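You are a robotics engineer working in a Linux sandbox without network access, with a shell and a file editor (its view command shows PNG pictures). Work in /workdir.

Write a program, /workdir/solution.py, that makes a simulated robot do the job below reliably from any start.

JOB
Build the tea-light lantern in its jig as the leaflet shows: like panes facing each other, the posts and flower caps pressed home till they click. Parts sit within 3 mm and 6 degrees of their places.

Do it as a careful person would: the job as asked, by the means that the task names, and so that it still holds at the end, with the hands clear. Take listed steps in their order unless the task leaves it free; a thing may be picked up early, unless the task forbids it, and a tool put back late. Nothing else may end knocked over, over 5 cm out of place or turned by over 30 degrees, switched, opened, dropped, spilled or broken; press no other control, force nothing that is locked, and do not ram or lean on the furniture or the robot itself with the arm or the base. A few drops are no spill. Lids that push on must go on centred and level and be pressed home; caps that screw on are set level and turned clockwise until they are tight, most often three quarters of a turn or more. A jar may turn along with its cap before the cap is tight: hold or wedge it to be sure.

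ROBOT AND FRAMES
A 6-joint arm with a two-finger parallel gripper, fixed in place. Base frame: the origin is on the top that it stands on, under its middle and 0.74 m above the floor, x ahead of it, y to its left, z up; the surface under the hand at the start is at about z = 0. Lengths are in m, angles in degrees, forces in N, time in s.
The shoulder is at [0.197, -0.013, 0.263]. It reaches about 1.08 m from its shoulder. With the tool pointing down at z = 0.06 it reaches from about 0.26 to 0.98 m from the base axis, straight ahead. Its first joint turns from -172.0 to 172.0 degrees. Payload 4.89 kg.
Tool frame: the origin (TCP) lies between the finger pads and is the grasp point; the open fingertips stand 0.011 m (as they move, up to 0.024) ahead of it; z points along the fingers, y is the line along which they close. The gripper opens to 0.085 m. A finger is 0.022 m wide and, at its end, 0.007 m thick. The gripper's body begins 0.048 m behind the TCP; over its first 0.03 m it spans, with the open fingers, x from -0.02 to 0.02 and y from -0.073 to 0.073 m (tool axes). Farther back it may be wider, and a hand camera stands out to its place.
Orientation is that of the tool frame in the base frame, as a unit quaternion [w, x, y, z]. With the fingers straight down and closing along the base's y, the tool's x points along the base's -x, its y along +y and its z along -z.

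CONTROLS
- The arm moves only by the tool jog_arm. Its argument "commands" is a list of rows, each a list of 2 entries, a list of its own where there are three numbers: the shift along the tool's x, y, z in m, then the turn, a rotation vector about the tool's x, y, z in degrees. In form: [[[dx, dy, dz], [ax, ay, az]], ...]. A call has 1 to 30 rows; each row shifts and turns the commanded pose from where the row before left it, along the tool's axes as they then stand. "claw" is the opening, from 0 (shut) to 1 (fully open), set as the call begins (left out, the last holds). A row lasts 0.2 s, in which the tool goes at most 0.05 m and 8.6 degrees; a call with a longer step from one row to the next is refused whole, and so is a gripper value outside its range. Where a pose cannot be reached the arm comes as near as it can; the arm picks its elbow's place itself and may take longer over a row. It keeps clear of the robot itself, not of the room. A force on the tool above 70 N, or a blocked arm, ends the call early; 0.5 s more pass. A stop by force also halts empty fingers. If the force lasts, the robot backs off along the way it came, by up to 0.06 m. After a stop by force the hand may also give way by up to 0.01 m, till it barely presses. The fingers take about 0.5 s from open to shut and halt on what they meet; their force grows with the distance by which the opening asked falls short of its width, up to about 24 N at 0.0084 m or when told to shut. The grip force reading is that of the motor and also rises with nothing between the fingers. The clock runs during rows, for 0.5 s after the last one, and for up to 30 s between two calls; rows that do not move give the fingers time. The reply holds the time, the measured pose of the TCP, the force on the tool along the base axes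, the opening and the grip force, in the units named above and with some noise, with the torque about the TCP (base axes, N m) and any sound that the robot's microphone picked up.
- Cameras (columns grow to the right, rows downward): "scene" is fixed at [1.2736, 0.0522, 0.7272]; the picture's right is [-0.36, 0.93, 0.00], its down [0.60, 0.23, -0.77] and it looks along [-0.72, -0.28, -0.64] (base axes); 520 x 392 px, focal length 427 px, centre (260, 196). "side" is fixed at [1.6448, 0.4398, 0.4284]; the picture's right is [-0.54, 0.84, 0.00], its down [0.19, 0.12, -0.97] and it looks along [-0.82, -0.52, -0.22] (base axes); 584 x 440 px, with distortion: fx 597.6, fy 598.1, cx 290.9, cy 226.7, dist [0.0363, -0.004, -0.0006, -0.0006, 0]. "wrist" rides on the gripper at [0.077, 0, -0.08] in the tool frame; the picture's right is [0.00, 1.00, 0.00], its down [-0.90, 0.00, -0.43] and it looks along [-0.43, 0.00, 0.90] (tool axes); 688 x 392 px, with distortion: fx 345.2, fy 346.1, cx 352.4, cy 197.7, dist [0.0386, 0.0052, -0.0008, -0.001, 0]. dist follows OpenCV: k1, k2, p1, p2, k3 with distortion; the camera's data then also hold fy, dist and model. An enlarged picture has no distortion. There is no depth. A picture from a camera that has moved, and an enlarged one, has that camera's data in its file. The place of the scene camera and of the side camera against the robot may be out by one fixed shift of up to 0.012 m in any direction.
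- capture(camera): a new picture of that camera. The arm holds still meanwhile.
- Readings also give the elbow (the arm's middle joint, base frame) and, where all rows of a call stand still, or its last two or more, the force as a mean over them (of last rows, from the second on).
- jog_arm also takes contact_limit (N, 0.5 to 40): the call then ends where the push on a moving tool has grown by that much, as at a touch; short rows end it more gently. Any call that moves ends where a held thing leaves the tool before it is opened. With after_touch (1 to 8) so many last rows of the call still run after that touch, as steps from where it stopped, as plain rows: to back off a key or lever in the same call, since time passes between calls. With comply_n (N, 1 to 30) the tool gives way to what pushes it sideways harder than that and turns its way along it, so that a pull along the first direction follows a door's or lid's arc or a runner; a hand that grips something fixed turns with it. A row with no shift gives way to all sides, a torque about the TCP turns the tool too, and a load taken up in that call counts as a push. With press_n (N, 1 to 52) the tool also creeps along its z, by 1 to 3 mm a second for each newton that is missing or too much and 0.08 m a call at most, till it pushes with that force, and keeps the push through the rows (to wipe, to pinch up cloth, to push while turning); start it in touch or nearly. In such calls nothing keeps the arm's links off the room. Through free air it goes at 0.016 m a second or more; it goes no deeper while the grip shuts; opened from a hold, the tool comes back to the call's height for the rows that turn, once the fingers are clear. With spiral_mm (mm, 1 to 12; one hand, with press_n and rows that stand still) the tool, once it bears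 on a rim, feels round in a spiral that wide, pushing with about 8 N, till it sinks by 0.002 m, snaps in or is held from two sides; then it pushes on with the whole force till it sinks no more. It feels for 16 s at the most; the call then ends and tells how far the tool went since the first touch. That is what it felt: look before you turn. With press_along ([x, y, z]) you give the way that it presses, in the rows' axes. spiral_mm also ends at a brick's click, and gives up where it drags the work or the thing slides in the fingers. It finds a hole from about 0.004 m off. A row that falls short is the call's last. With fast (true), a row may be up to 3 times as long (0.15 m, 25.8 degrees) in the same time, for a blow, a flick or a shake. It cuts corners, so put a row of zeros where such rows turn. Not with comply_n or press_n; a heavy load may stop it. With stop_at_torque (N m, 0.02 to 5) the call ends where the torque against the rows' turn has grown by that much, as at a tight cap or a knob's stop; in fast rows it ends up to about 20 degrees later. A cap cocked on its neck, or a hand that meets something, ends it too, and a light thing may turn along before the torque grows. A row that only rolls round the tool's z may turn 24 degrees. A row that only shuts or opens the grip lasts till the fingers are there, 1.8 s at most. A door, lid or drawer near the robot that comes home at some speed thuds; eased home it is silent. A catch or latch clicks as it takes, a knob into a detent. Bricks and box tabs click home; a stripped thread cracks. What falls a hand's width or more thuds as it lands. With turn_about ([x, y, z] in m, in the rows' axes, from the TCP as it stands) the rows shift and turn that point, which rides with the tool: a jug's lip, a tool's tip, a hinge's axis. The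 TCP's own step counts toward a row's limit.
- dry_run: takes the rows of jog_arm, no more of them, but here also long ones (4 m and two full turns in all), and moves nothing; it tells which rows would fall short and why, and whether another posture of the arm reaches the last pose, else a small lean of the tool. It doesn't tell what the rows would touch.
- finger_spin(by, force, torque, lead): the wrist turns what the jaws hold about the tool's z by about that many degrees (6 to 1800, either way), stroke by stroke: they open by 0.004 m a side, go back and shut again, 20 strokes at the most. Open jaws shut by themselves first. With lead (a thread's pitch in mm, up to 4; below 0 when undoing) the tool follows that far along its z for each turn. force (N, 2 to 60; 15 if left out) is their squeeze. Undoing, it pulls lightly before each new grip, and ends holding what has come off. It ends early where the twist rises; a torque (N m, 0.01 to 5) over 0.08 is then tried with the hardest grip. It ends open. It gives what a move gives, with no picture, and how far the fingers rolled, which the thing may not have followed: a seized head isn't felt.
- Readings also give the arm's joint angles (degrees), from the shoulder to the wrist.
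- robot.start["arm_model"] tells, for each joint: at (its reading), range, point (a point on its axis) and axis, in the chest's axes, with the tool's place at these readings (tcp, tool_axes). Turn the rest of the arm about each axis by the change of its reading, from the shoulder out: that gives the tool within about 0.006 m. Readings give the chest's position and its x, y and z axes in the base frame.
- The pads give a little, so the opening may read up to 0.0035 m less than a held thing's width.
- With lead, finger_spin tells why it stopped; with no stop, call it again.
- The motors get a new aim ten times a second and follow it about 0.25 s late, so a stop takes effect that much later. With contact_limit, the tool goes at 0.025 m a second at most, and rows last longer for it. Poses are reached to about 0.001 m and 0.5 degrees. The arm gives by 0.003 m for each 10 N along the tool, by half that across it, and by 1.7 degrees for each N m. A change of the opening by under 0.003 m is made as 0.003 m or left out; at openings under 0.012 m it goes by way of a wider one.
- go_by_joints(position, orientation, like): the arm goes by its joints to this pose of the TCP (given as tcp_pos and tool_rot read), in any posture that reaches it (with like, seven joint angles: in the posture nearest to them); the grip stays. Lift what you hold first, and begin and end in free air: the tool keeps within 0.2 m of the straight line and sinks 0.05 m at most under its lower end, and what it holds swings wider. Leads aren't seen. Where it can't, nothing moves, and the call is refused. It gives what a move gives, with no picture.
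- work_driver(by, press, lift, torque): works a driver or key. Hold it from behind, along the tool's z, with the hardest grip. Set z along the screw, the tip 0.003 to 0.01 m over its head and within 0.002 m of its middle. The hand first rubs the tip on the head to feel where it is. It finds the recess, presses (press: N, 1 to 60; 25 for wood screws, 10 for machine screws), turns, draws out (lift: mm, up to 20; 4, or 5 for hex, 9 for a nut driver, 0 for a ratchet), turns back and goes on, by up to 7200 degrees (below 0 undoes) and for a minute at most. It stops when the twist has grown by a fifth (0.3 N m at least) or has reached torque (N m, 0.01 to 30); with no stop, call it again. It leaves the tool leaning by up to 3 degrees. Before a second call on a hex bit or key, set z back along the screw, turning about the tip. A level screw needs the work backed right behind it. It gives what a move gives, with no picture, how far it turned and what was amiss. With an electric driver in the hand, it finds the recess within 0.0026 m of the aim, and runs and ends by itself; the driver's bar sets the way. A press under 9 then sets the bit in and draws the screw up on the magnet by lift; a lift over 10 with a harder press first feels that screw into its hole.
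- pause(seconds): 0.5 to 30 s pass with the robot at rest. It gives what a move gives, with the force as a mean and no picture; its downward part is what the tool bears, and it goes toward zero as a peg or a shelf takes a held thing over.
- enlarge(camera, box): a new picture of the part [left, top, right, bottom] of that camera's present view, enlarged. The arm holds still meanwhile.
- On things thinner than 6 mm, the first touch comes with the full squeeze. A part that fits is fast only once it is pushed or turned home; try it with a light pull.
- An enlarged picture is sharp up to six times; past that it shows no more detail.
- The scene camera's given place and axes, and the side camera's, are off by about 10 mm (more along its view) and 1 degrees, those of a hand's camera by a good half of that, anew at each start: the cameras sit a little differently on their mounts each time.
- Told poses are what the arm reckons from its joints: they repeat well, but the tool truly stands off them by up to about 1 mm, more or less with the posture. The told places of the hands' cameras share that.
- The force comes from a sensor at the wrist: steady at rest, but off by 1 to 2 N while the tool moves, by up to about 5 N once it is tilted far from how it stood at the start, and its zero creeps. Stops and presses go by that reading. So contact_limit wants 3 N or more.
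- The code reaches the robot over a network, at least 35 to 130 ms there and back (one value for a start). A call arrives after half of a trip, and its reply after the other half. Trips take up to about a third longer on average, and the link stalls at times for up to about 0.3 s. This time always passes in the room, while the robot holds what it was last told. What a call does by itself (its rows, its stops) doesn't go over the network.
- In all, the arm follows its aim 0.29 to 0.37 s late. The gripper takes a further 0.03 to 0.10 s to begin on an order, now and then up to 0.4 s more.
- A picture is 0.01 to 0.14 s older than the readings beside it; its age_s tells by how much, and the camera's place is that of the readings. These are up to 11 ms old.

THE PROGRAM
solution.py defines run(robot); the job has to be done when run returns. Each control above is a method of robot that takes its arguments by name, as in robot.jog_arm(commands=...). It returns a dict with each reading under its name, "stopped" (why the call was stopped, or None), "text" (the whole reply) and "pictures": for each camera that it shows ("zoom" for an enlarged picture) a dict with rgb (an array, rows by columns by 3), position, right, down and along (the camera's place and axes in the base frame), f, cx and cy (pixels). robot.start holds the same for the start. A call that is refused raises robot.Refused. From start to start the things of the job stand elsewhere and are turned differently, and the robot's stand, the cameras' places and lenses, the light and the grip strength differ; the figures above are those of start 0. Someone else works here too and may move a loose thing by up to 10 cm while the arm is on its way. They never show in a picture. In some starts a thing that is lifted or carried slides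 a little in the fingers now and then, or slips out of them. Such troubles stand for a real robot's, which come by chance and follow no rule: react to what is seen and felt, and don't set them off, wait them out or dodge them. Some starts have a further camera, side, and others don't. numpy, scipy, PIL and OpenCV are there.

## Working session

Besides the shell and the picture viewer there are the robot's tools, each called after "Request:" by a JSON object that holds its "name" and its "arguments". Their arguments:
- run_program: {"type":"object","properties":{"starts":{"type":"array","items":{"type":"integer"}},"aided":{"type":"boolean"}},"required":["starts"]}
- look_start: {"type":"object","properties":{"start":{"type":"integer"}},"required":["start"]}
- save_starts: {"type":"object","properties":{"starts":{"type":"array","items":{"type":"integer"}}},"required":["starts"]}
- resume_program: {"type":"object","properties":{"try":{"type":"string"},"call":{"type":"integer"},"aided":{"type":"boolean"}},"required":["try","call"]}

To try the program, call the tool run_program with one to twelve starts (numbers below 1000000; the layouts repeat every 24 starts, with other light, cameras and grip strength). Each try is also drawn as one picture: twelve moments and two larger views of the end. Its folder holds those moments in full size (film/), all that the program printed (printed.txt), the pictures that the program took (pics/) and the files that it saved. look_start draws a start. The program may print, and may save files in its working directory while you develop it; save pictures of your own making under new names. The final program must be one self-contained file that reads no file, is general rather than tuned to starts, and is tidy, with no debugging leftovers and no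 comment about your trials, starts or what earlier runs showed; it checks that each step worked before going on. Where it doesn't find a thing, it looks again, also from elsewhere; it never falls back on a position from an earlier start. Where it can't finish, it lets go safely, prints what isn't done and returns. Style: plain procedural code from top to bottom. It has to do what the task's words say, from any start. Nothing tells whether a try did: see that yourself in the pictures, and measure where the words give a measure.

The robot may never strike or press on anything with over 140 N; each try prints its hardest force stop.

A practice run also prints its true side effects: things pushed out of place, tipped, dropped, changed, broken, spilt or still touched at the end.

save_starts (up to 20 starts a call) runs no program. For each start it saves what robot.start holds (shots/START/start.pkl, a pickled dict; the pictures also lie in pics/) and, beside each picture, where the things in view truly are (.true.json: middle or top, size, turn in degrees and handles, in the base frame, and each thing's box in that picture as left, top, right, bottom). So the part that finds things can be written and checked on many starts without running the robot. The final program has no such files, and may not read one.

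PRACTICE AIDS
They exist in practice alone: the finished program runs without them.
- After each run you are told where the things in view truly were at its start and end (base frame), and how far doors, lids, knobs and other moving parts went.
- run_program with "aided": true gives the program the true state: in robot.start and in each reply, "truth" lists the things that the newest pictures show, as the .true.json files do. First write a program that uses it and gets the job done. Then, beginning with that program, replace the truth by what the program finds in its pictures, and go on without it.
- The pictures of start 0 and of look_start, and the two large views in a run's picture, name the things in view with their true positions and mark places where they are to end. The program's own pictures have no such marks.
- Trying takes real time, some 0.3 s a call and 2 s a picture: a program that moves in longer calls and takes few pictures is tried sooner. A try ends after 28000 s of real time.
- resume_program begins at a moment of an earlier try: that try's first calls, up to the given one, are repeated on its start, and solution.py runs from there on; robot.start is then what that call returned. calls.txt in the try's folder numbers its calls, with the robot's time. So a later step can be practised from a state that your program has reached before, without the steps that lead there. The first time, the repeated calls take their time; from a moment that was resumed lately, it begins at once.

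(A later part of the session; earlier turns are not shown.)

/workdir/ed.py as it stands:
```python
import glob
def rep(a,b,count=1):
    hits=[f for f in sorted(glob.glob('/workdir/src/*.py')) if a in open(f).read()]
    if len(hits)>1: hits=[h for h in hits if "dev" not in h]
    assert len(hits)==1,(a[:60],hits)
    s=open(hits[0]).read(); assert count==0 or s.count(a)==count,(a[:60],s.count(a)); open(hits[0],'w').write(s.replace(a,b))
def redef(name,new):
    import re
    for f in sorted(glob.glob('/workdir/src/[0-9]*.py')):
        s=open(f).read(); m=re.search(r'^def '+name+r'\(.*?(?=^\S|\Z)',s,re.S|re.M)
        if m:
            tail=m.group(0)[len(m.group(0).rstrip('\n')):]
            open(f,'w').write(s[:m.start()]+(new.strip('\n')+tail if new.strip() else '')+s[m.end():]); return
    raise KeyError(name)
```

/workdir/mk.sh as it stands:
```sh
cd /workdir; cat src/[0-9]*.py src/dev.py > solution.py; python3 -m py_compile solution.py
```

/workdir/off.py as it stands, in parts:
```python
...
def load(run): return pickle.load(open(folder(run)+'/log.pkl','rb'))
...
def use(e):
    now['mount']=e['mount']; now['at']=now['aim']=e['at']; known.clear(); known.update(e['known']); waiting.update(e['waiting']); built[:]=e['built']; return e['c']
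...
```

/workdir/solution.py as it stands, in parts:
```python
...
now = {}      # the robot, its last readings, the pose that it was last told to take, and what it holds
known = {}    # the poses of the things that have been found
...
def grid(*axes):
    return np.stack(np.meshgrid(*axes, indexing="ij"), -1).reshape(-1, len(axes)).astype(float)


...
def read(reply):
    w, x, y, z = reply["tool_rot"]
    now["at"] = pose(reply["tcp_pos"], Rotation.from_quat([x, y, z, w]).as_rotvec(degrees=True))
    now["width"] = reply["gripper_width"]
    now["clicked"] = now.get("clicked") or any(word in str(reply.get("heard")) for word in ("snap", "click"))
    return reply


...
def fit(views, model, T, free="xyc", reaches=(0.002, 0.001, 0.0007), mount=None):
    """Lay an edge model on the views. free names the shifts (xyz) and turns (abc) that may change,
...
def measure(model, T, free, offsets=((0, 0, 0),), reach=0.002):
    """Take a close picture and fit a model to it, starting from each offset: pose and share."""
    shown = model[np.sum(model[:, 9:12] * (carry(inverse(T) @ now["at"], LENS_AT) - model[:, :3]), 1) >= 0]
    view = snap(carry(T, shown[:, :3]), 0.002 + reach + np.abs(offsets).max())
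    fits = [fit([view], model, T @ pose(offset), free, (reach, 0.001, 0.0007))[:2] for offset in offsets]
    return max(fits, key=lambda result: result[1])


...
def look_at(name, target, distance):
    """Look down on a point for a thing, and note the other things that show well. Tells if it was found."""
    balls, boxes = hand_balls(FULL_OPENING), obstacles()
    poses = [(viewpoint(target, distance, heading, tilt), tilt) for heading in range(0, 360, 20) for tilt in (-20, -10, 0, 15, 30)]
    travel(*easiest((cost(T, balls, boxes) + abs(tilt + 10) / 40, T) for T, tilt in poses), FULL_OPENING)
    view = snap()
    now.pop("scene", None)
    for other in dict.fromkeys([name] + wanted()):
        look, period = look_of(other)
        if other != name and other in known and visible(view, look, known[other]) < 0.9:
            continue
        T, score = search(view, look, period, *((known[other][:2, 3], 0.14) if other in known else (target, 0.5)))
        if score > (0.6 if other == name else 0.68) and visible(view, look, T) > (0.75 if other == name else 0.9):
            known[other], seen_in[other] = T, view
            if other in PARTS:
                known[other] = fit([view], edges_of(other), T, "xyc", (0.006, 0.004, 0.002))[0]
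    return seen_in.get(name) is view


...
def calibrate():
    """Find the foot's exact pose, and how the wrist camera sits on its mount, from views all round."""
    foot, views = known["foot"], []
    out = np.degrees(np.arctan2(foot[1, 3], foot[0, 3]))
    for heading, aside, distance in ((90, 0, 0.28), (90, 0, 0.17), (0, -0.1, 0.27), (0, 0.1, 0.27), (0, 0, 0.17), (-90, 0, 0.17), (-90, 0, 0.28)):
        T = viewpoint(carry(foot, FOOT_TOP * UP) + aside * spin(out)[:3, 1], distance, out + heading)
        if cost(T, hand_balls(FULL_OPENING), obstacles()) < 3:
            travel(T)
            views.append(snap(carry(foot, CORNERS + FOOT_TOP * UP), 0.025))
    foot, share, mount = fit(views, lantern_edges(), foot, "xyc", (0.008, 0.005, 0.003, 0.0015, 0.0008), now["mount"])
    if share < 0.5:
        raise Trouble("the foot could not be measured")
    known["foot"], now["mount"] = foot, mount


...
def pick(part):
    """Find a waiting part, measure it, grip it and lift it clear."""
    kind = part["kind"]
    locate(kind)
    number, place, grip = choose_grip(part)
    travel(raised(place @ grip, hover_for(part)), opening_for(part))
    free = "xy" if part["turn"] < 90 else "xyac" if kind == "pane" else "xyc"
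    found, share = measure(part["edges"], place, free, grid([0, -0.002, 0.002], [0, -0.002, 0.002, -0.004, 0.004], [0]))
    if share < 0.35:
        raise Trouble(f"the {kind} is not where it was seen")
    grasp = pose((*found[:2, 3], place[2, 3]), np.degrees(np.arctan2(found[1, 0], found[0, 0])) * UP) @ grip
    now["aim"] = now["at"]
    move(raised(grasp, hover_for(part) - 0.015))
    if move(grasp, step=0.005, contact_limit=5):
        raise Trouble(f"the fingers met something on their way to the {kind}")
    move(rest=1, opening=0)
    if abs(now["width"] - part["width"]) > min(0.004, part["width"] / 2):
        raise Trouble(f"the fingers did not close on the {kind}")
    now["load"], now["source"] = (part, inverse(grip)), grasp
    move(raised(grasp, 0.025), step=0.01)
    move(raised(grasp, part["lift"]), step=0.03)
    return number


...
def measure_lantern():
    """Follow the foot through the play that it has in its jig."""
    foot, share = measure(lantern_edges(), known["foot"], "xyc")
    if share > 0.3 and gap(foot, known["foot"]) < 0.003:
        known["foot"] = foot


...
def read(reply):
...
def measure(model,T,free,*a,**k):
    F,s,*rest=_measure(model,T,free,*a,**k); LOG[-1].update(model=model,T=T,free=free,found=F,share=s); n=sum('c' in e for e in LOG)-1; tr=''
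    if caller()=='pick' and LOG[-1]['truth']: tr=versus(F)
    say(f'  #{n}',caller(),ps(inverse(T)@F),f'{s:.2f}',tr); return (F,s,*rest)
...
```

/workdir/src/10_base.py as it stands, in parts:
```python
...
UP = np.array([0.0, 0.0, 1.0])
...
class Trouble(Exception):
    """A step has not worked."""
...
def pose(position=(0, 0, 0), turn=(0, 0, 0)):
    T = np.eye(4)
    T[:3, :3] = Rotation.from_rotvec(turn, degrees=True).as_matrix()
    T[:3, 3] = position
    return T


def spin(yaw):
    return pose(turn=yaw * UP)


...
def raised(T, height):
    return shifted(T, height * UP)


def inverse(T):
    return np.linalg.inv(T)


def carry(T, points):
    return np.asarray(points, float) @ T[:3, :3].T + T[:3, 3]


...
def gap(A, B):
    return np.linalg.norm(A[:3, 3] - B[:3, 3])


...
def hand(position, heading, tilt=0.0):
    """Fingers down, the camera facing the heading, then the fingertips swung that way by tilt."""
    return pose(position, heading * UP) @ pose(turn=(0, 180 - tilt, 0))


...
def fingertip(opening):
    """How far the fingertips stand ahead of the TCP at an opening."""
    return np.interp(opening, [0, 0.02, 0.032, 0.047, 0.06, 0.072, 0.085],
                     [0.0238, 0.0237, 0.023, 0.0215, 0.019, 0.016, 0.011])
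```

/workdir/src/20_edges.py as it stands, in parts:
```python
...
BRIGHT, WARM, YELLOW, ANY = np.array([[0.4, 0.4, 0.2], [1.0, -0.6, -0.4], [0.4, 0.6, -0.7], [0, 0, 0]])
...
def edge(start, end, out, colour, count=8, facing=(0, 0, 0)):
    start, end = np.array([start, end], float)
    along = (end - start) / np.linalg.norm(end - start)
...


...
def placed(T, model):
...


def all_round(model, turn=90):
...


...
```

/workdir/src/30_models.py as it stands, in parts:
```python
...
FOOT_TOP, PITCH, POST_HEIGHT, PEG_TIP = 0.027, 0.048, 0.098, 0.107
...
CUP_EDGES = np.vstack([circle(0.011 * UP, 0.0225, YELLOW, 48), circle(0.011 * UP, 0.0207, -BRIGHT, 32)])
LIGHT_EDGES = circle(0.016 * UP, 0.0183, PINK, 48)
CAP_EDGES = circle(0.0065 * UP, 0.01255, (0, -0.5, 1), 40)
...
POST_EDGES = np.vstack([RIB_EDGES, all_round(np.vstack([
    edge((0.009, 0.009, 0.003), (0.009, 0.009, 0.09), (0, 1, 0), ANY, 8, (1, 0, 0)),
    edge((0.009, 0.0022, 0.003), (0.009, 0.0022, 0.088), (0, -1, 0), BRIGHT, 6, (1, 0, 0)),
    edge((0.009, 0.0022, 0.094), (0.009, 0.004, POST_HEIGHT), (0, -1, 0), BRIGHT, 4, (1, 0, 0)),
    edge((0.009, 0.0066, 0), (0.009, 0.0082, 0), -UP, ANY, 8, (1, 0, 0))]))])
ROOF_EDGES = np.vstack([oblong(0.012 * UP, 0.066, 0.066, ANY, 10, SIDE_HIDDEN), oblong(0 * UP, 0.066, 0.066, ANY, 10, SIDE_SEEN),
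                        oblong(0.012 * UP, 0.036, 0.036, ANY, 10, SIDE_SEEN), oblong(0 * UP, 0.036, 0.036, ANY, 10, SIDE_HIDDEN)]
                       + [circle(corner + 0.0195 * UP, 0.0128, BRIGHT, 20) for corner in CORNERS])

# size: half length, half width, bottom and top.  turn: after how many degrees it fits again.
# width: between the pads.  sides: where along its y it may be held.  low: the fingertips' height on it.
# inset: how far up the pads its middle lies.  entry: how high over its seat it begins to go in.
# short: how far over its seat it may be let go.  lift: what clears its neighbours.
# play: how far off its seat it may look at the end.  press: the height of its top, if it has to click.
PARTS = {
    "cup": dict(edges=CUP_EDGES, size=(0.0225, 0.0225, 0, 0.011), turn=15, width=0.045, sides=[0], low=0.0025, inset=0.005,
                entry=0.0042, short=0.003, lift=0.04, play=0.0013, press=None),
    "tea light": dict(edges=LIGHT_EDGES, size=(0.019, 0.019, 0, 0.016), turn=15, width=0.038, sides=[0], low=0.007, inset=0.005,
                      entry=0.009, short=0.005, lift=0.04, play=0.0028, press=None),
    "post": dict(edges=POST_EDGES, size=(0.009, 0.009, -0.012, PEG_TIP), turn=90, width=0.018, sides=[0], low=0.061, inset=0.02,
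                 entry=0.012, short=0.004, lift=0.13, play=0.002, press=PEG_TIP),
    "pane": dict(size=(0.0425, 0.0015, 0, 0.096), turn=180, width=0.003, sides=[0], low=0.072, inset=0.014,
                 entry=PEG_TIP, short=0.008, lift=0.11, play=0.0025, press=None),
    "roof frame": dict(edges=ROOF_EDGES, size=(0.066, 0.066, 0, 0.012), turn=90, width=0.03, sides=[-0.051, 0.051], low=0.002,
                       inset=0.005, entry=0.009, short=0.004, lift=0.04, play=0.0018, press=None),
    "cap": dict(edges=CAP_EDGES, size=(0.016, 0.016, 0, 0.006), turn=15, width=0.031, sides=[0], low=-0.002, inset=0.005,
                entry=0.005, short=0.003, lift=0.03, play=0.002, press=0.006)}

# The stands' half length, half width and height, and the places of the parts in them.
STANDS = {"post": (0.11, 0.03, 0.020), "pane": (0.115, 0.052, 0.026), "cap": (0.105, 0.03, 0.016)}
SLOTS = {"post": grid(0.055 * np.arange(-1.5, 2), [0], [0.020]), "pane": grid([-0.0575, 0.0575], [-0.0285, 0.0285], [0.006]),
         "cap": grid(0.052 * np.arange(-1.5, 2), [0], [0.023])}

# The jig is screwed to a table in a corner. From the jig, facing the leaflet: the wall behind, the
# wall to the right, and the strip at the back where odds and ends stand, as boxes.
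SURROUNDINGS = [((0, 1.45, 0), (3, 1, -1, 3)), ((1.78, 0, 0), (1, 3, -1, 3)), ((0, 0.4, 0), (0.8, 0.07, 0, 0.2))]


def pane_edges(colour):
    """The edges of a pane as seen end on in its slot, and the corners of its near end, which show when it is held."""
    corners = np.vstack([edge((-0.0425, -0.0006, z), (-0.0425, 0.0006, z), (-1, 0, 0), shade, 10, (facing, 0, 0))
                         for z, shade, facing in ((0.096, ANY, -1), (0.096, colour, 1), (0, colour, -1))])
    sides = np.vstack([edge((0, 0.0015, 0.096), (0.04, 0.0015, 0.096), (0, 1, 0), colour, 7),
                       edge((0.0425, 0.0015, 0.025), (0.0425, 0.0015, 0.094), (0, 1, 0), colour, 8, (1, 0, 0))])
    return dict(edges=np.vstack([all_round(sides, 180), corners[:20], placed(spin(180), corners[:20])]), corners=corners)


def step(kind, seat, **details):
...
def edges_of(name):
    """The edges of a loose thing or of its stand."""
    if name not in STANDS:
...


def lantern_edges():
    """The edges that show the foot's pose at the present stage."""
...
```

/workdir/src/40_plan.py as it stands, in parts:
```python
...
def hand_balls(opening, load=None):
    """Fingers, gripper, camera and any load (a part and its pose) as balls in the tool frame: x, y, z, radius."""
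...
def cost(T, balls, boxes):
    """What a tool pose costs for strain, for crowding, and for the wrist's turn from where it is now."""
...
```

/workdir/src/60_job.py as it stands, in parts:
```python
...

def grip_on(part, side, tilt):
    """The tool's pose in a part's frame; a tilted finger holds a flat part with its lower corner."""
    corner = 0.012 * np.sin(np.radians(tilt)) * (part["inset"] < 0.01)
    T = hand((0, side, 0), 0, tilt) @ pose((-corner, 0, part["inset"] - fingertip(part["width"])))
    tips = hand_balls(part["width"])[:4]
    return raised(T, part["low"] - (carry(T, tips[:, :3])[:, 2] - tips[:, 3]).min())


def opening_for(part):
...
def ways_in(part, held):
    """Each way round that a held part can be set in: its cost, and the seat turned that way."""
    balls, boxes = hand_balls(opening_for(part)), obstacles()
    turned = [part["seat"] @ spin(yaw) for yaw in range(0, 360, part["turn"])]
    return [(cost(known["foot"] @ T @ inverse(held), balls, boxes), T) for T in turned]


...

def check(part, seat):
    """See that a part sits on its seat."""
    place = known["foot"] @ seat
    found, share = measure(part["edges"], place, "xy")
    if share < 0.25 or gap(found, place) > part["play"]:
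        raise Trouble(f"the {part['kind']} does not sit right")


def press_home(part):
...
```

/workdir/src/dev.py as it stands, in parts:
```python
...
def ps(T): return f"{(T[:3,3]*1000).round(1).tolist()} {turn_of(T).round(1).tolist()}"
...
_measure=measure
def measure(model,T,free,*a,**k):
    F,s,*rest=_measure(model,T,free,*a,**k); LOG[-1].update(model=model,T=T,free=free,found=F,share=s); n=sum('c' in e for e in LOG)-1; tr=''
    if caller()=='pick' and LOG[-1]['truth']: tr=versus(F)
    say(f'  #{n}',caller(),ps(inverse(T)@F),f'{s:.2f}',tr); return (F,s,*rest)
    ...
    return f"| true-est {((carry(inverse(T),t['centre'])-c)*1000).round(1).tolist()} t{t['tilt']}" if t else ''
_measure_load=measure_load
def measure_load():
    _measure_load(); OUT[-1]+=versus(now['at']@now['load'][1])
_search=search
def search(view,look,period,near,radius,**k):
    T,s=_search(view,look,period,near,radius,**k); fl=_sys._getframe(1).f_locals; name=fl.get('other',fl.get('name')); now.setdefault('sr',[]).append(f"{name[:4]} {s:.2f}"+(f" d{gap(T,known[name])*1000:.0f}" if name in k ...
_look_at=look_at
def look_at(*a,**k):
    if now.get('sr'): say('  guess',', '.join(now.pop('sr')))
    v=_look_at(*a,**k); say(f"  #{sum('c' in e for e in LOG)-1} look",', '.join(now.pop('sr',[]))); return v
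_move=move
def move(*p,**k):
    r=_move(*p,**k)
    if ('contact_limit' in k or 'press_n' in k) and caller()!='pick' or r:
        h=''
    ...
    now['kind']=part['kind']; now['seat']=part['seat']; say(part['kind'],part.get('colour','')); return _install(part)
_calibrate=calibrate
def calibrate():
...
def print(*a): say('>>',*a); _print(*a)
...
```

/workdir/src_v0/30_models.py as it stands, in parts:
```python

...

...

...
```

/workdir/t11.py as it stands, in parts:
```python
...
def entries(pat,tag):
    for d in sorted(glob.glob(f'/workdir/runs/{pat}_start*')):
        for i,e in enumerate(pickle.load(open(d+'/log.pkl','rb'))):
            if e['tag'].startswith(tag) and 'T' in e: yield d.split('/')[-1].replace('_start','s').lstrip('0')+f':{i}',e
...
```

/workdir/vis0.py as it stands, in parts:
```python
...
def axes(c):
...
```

```bash
cd /workdir && cat > e1.py <<'E'
from ed import *
import re
s=open('src/30_models.py').read()
a=s.index('# size: half length'); b=s.index("# The stands' half")
s=s[:a]+'''# size: half length, half width, bottom and top.  turn: after how many degrees it fits again.
# width: between the pads.  sides: where along its y it may be held.  low: the fingertips' height on it.
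# inset: how far up the pads its middle lies.  lift: what clears its neighbours.
# entry: how high over its seat it begins to go in.  short: how far over its seat it may be let go.
# play: how far off its seat it may look at the end.  press: the height of its top, if it has to click.
# waiting, held, seated: how far it may be off in each state, along (mm) and about its own axes.
PARTS = {
    "cup": dict(edges=CUP_EDGES, size=(0.0225, 0.0225, 0, 0.011), turn=15, width=0.045, sides=[0], low=0.002, inset=0.005,
                lift=0.04, entry=0.0042, short=0.003, play=0.0015, press=None,
                waiting=(8, 8, 0, 0, 0, 0), held=(2, 1, 6, 5, 15, 0), seated=(8, 8, 0, 0, 0, 0)),
    "tea light": dict(edges=LIGHT_EDGES, size=(0.019, 0.019, 0, 0.016), turn=15, width=0.038, sides=[0], low=0.006, inset=0.005,
                      lift=0.04, entry=0.009, short=0.005, play=0.0028, press=None,
                      waiting=(8, 8, 0, 0, 0, 0), held=(2, 1, 6, 5, 15, 0), seated=(8, 8, 0, 0, 0, 0)),
    "post": dict(edges=POST_EDGES, size=(0.009, 0.009, -0.012, PEG_TIP), turn=90, width=0.018, sides=[0], low=0.061, inset=0.02,
                 lift=0.13, entry=0.012, short=0.004, play=0.002, press=PEG_TIP,
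                 waiting=(6, 6, 0, 0, 0, 5), held=(0.5, 0.9, 10, 0.4, 7, 1), seated=(8, 8, 0, 0, 0, 0)),
    "pane": dict(size=(0.0425, 0.0015, 0, 0.096), turn=180, width=0.003, sides=[0], low=0.072, inset=0.014,
                 lift=0.11, entry=PEG_TIP, short=0.012, play=0.002, press=None,
                 waiting=(6, 6, 0, 2.5, 0, 5), held=(0.5, 0.5, 10, 0.3, 7, 0.5), seated=(0, 8, 0, 0, 0, 0)),
    "roof frame": dict(edges=ROOF_EDGES, size=(0.066, 0.066, 0, 0.012), turn=90, width=0.03, sides=[-0.051, 0.051], low=0.002,
                       inset=0.005, lift=0.04, entry=0.009, short=0.004, play=0.0018, press=None,
                       waiting=(6, 6, 0, 0, 0, 4), held=(2, 1, 6, 5, 3, 0.5), seated=(8, 8, 0, 0, 0, 0)),
    "cap": dict(edges=CAP_EDGES, size=(0.016, 0.016, 0, 0.006), turn=15, width=0.031, sides=[0], low=-0.005, inset=0.005,
                lift=0.03, entry=0.005, short=0.003, play=0.002, press=0.006,
                waiting=(6, 6, 0, 0, 0, 0), held=(2, 2, 8, 15, 20, 0), seated=(8, 8, 0, 0, 0, 0))}

'''+s[b:]
open('src/30_models.py','w').write(s)
rep('''known[other] = fit([view], edges_of(other), T, "xyc", (0.006, 0.004, 0.002))[0]''','''known[other] = fit([view], edges_of(other), T, (20, 20, 0, 0, 0, 10 * bool(period)), (0.006, 0.004, 0.002))[0]''')
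rep('''    foot, share, mount = fit(views, lantern_edges(), foot, "xyc", (0.008, 0.005, 0.003, 0.0015, 0.0008), now["mount"])
''','''    spans = (100, 100, 0, 0, 0, 50) + (20,) * 3 + (5,) * 3
    foot, share, mount = fit(views, lantern_edges(), foot, spans, (0.008, 0.005, 0.003, 0.0015, 0.0008))
''')
rep('''    free = "xy" if part["turn"] < 90 else "xyac" if kind == "pane" else "xyc"
    found, share = measure(part["edges"], place, free, grid([0, -0.002, 0.002], [0, -0.002, 0.002, -0.004, 0.004], [0]))
''','''    found, share = measure(part["edges"], place, part["waiting"])
''')
rep('''foot, share = measure(lantern_edges(), known["foot"], "xyc")''','''foot, share = measure(lantern_edges(), known["foot"], (2, 2, 0, 0, 0, 1))''')
E
python3 e1.py; git status 2>/dev/null | head -2; sed -n '/^def fit/,/^def measure/p' solution.py | head -60
```

```text
def fit(views, model, T, free="xyc", reaches=(0.002, 0.001, 0.0007), mount=None):
    """Lay an edge model on the views. free names the shifts (xyz) and turns (abc) that may change,
    along the model's own axes; a mount, if given, is fitted too. Gives the pose, the share of the
    edges that lie where it puts them, and the mount."""
    axes = ["xyzabc".index(name) for name in free] + (list(range(6, 12)) if mount is not None else [])
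    share = 0.0

    def varied(values):
        change = np.zeros(12)
        change[axes] = values
        return T @ pose(change[:3] / 1000, change[3:6]), \
            None if mount is None else mount @ pose(change[6:9] / 1000, change[9:])

    def misses(values):
        moved, remounted = varied(values)
        parts = [np.sum((project(view, carry(moved, model[rows, :3]), lens(view, remounted)) - pixels) * across, 1)
                 / scale * 1000 for view, (rows, pixels, across, scale, _) in zip(views, found)]
        return np.concatenate(parts + [(0.02 if len(model) > 30 else 0.4) * values])

    for reach in reaches:
        found = [find_edges(view, lens(view, mount), placed(T, model), reach) for view in views]
        if sum(len(rows) for rows, *_ in found) < 8:
            return T, 0.0, mount
        result = least_squares(misses, np.zeros(len(axes)), loss="cauchy", f_scale=200 * reach, xtol=1e-3, ftol=1e-4)
        T, mount = varied(result.x)
        limit = np.concatenate([np.full(len(rows), max(0.25, 600 / scale)) for rows, _, _, scale, _ in found])
        share = np.sum(np.abs(result.fun[:len(limit)]) < limit) / sum(count for *_, count in found)
    return T, share, mount


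def measure(model, T, free, offsets=((0, 0, 0),), reach=0.002):
```

```bash
cd /workdir && cat > e2.py <<'E'
from ed import *
rep("held=(0.5, 0.5, 10, 0.3, 7, 0.5)","held=(0.5, 0.5, 10, 0.3, 3.5, 0.5)")
redef('pane_edges','''
def pane_edges(colour):
    """The edges of a pane seen end on: when it stands in a slot, and when it is held."""
    sides = all_round(np.vstack([edge((0, 0.0015, 0.096), (0.04, 0.0015, 0.096), (0, 1, 0), colour, 7),
                                 edge((0.0425, 0.0015, 0.025), (0.0425, 0.0015, 0.094), (0, 1, 0), colour, 8, (1, 0, 0))]), 180)
    *top, bottom = (edge((-0.0425, -0.0006, z), (-0.0425, 0.0006, z), (-1, 0, 0), shade, 10, (facing, 0, 0))
                    for z, shade, facing in ((0.096, ANY, -1), (0.096, colour, 1), (0, colour, -1)))
    return dict(edges=np.vstack([sides, *top, placed(spin(180), np.vstack(top))]), held_edges=np.vstack([sides, *top, bottom]))
''')
redef('grip_on','''
def grip_on(part, side, tilt):
    """The tool's pose in a part's frame; a tilted finger holds a flat part with its lower corner."""
    corner = np.clip(tilt / 3000, -0.006, 0.006) * (part["inset"] < 0.01)
    T = hand((0, side, 0), 0, tilt) @ pose((-corner, 0, part["inset"] - fingertip(part["width"])))
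    tips = hand_balls(part["width"])[:4]
    return raised(T, part["low"] - (carry(T, tips[:, :3])[:, 2] - tips[:, 3]).min())
''')
rep('''    return [(cost(known["foot"] @ T @ inverse(held), balls, boxes), T) for T in turned]''','''    return [(cost(raised(known["foot"] @ T @ inverse(held), part["short"]), balls, boxes), T) for T in turned]''')
redef('measure_load','''
def measure_load():
    """Measure how the part sits in the fingers, where it may have slid or swung. A round part rights
    itself on its seat, so only its place counts."""
    part, held = now["load"]
    pivot = pose(carry(inverse(held), (fingertip(part["width"]) - part["inset"]) * UP))
    believed = now["at"] @ held @ pivot
    found, share = measure(placed(inverse(pivot), part.get("held_edges", part["edges"])), believed, part["held"])
    if part["turn"] < 90:
        found[:3, :3] = believed[:3, :3]
    if share > 0.3:
        now["load"] = part, inverse(now["at"]) @ found @ inverse(pivot)
''')
redef('check','''
def check(part, seat):
    """See that a part sits on its seat; one that is yet to click stands a little proud."""
    place = raised(known["foot"] @ seat, 0.001 if part["press"] else 0)
    found, share = measure(part["edges"], place, part["seated"])
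    if share < 0.25 or gap(found, place) > part["play"]:
        raise Trouble(f"the {part['kind']} does not sit right")
''')
E
python3 e2.py; sed -i 's/def measure(model,T,free,\*a,\*\*k):/def measure(model,T,free,*a,**k):/' src/dev.py
cat > t14.py <<'E'
from t11 import *
for d in sorted(glob.glob('/workdir/runs/01[78]_start*')):
    L=pickle.load(open(d+'/log.pkl','rb')); V=[e for e in L if e['tag'].startswith('calibrate')]; nx=L[L.index(V[-1])+1] if 0 else [e for i,e in enumerate(L) if i and L[i-1] is V[-1]][0]
    use(V[0]); foot,share,mount=fit([e['c'] for e in V],lantern_edges(),known['foot'],(100, 100, 0, 0, 0, 50) + (20,) * 3 + (5,) * 3,(0.008, 0.005, 0.003, 0.0015, 0.0008))
    print(d[-11:],len(V),round(share,2),ps(inverse(nx['known']['foot'])@foot),ps(inverse(nx['mount'])@mount))
E
python3 t14.py; python3 sim.py $(seq 0 23) 2>&1 | paste - - | cut -c1-200
```

```text
/017_start0 7 0.8 [-0.0, 0.0, 0.0] [0.0, 0.0, 0.0] [-0.0, -0.0, -0.0] [-0.0, 0.0, 0.0]
/017_start1 7 0.76 [-0.0, -0.0, 0.0] [0.0, 0.0, -0.0] [0.0, 0.0, 0.0] [0.0, -0.0, 0.0]
/017_start3 7 0.76 [0.0, -0.0, 0.0] [0.0, 0.0, 0.0] [-0.0, 0.0, 0.0] [0.0, 0.0, -0.0]
/017_start5 7 0.82 [0.0, -0.0, 0.0] [0.0, 0.0, 0.0] [-0.0, -0.0, 0.0] [-0.0, 0.0, -0.0]
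018_start10 7 0.77 [0.0, -0.0, 0.0] [0.0, 0.0, -0.0] [-0.0, -0.0, -0.0] [-0.0, 0.0, 0.0]
018_start11 7 0.85 [-0.0, -0.0, 0.0] [0.0, 0.0, 0.0] [0.0, -0.0, 0.0] [-0.0, -0.0, 0.0]
/018_start3 7 0.78 [-0.0, -0.0, 0.0] [0.0, 0.0, 0.0] [-0.0, 0.0, 0.0] [0.0, 0.0, -0.0]
/018_start4 7 0.91 [0.0, 0.0, 0.0] [0.0, 0.0, -0.0] [-0.0, -0.0, -0.0] [-0.0, 0.0, 0.0]
/018_start6 7 0.79 [0.0, -0.0, 0.0] [0.0, 0.0, -0.0] [0.0, -0.0, 0.0] [-0.0, -0.0, 0.0]
/018_start7 7 0.73 [-0.0, 0.0, 0.0] [0.0, 0.0, -0.0] [-0.0, -0.0, -0.0] [-0.0, 0.0, -0.0]
/018_start8 7 0.79 [-0.0, -0.0, 0.0] [0.0, 0.0, -0.0] [-0.0, -0.0, -0.0] [-0.0, 0.0, 0.0]
/018_start9 7 0.89 [0.0, 0.0, 0.0] [0.0, 0.0, 0.0] [-0.0, -0.0, 0.0] [-0.0, 0.0, -0.0]
0 The lantern is built.	    427 s {'smin': 0.232, 'smax': 0.806, 'roll': 147.719, 'wall': 0.121} [0, 30, 0, 0, 0, -10, 0, 0, 0, 0, 0, -10, -20, -20, 20] 6
1 The lantern is built.	    426 s {'smin': 0.254, 'smax': 0.806, 'roll': 157.971, 'wall': 0.193} [0, -40, 0, 0, 0, 0, 0, 0, 0, 0, 0, 10, 20, 30, 20] 6
2 The lantern is built.	    418 s {'smin': 0.208, 'smax': 0.798, 'roll': 143.236, 'wall': 0.124} [0, 0, 0, 0, -10, -20, 0, 0, 0, 0, 0, 0, 0, 0, 0] 5
3 The lantern is built.	    435 s {'smin': 0.225, 'smax': 0.807, 'roll': 151.982, 'wall': 0.048} [0, 0, 0, 0, 0, 10, 10, -40, -20, 30, 0, 0, 0, 0, 0] 6
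4 The lantern is built.	    424 s {'smin': 0.221, 'smax': 0.781, 'roll': 139.736, 'wall': 0.12} [0, 0, 0, 0, 0, -10, 0, 0, 0, 0, 0, 20, 20, 20, 10] 6
5 The lantern is built.	    441 s {'smin': 0.22, 'smax': 0.803, 'roll': 135.495, 'wall': 0.011} [0, -30, 0, 0, 10, 30, 0, 0, 0, 0, 0, 0, 0, -10, -20] 6
6 The lantern is built.	    435 s {'smin': 0.211, 'smax': 0.807, 'roll': 109.408, 'wall': 0.018} [0, -20, 0, 0, 10, 20, 0, 20, 0, 10, 0, 0, 0, 0, -10] 6
7 The lantern is built.	    428 s {'smin': 0.207, 'smax': 0.806, 'roll': 151.695, 'wall': 0.055} [0, 0, 0, 0, -10, -20, 0, 0, 0, 0, 0, 10, 10, 20, 10] 6
8 The lantern is built.	    432 s {'smin': 0.178, 'smax': 0.787, 'roll': 150.579, 'wall': 0.049} [0, 0, 0, 0, -10, -20, 0, 0, 0, 0, 0, 10, 10, 20, 20] 6
9 The lantern is built.	    433 s {'smin': 0.2, 'smax': 0.808, 'roll': 151.883, 'wall': 0.086} [0, 0, 0, 0, -10, -20, 0, 0, 0, 0, 0, 10, 10, 20, -20] 6
10 The lantern is built.	    426 s {'smin': 0.203, 'smax': 0.807, 'roll': 147.297, 'wall': 0.097} [0, 0, 0, 0, 10, -10, 0, 0, 0, 0, 0, 0, 0, -10, 20] 5
11 The lantern is built.	    424 s {'smin': 0.203, 'smax': 0.786, 'roll': 141.02, 'wall': 0.075} [0, 0, 0, 0, -10, -20, 0, 0, 0, 0, 0, 0, 0, 10, 20] 5
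12 The lantern is built.	    434 s {'smin': 0.222, 'smax': 0.807, 'roll': 120.345, 'wall': 0.097} [0, 0, 0, 0, 0, 0, 0, 10, 0, 0, 0, 0, 0, 0, -10] 4
13 The lantern is built.	    430 s {'smin': 0.195, 'smax': 0.794, 'roll': 162.353, 'wall': 0.048} [0, 0, 0, 0, 10, 20, 0, 0, 0, -10, 0, 0, -10, 20, 30] 4
14 The lantern is built.	    436 s {'smin': 0.22, 'smax': 0.798, 'roll': 135.382, 'wall': 0.143} [0, 0, 0, 0, 10, 20, 0, 20, 0, 20, 0, 0, -10, -20, -20] 4
15 The lantern is built.	    426 s {'smin': 0.173, 'smax': 0.786, 'roll': 144.51, 'wall': 0.144} [0, 0, 0, 0, 20, -30, 0, 0, 0, 0, 0, 10, 10, 20, 20] 4
16 The lantern is built.	    429 s {'smin': 0.197, 'smax': 0.77, 'roll': 135.706, 'wall': 0.037} [0, 40, 0, 0, 0, -10, 0, 0, 0, -10, 0, 0, 0, 0, 0] 4
17 The lantern is built.	    418 s {'smin': 0.193, 'smax': 0.801, 'roll': 147.194, 'wall': 0.155} [0, 0, 0, 0, 0, 0, 0, 0, 0, 0, 0, 0, 10, 10, 10] 4
18 The lantern is built.	    433 s {'smin': 0.231, 'smax': 0.769, 'roll': 120.783, 'wall': 0.047} [0, 0, 0, 0, 0, 10, 0, 20, 0, 20, 0, 0, -10, -20, -30] 4
19 The lantern is built.	    430 s {'smin': 0.196, 'smax': 0.787, 'roll': 150.911, 'wall': 0.083} [0, 0, 0, 0, 10, -20, 0, 0, 0, 0, 0, 10, 20, 20, 20] 5
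20 The lantern is built.	    416 s {'smin': 0.209, 'smax': 0.77, 'roll': 137.498, 'wall': 0.069} [0, 0, 0, 0, -10, -20, 0, 0, 0, 0, 0, 0, 0, 0, 0] 4
21 The lantern is built.	    428 s {'smin': 0.205, 'smax': 0.793, 'roll': 150.051, 'wall': 0.107} [0, 0, 0, 0, 10, 30, 0, 0, 0, 0, 0, 0, 10, 30, 40] 4
22 The lantern is built.	    432 s {'smin': 0.197, 'smax': 0.796, 'roll': 151.145, 'wall': 0.126} [0, 0, 0, 0, 0, 20, 0, 0, 0, 0, 0, 0, 20, 30, 40] 4
23 The lantern is built.	    430 s {'smin': 0.18, 'smax': 0.791, 'roll': 147.53, 'wall': 0.119} [0, 0, 0, 10, 10, -20, 0, 0, 0, 0, 0, 10, 20, 20, 20] 4
```

```bash
cd /workdir && bash mk.sh
```

```text
(no output)
```

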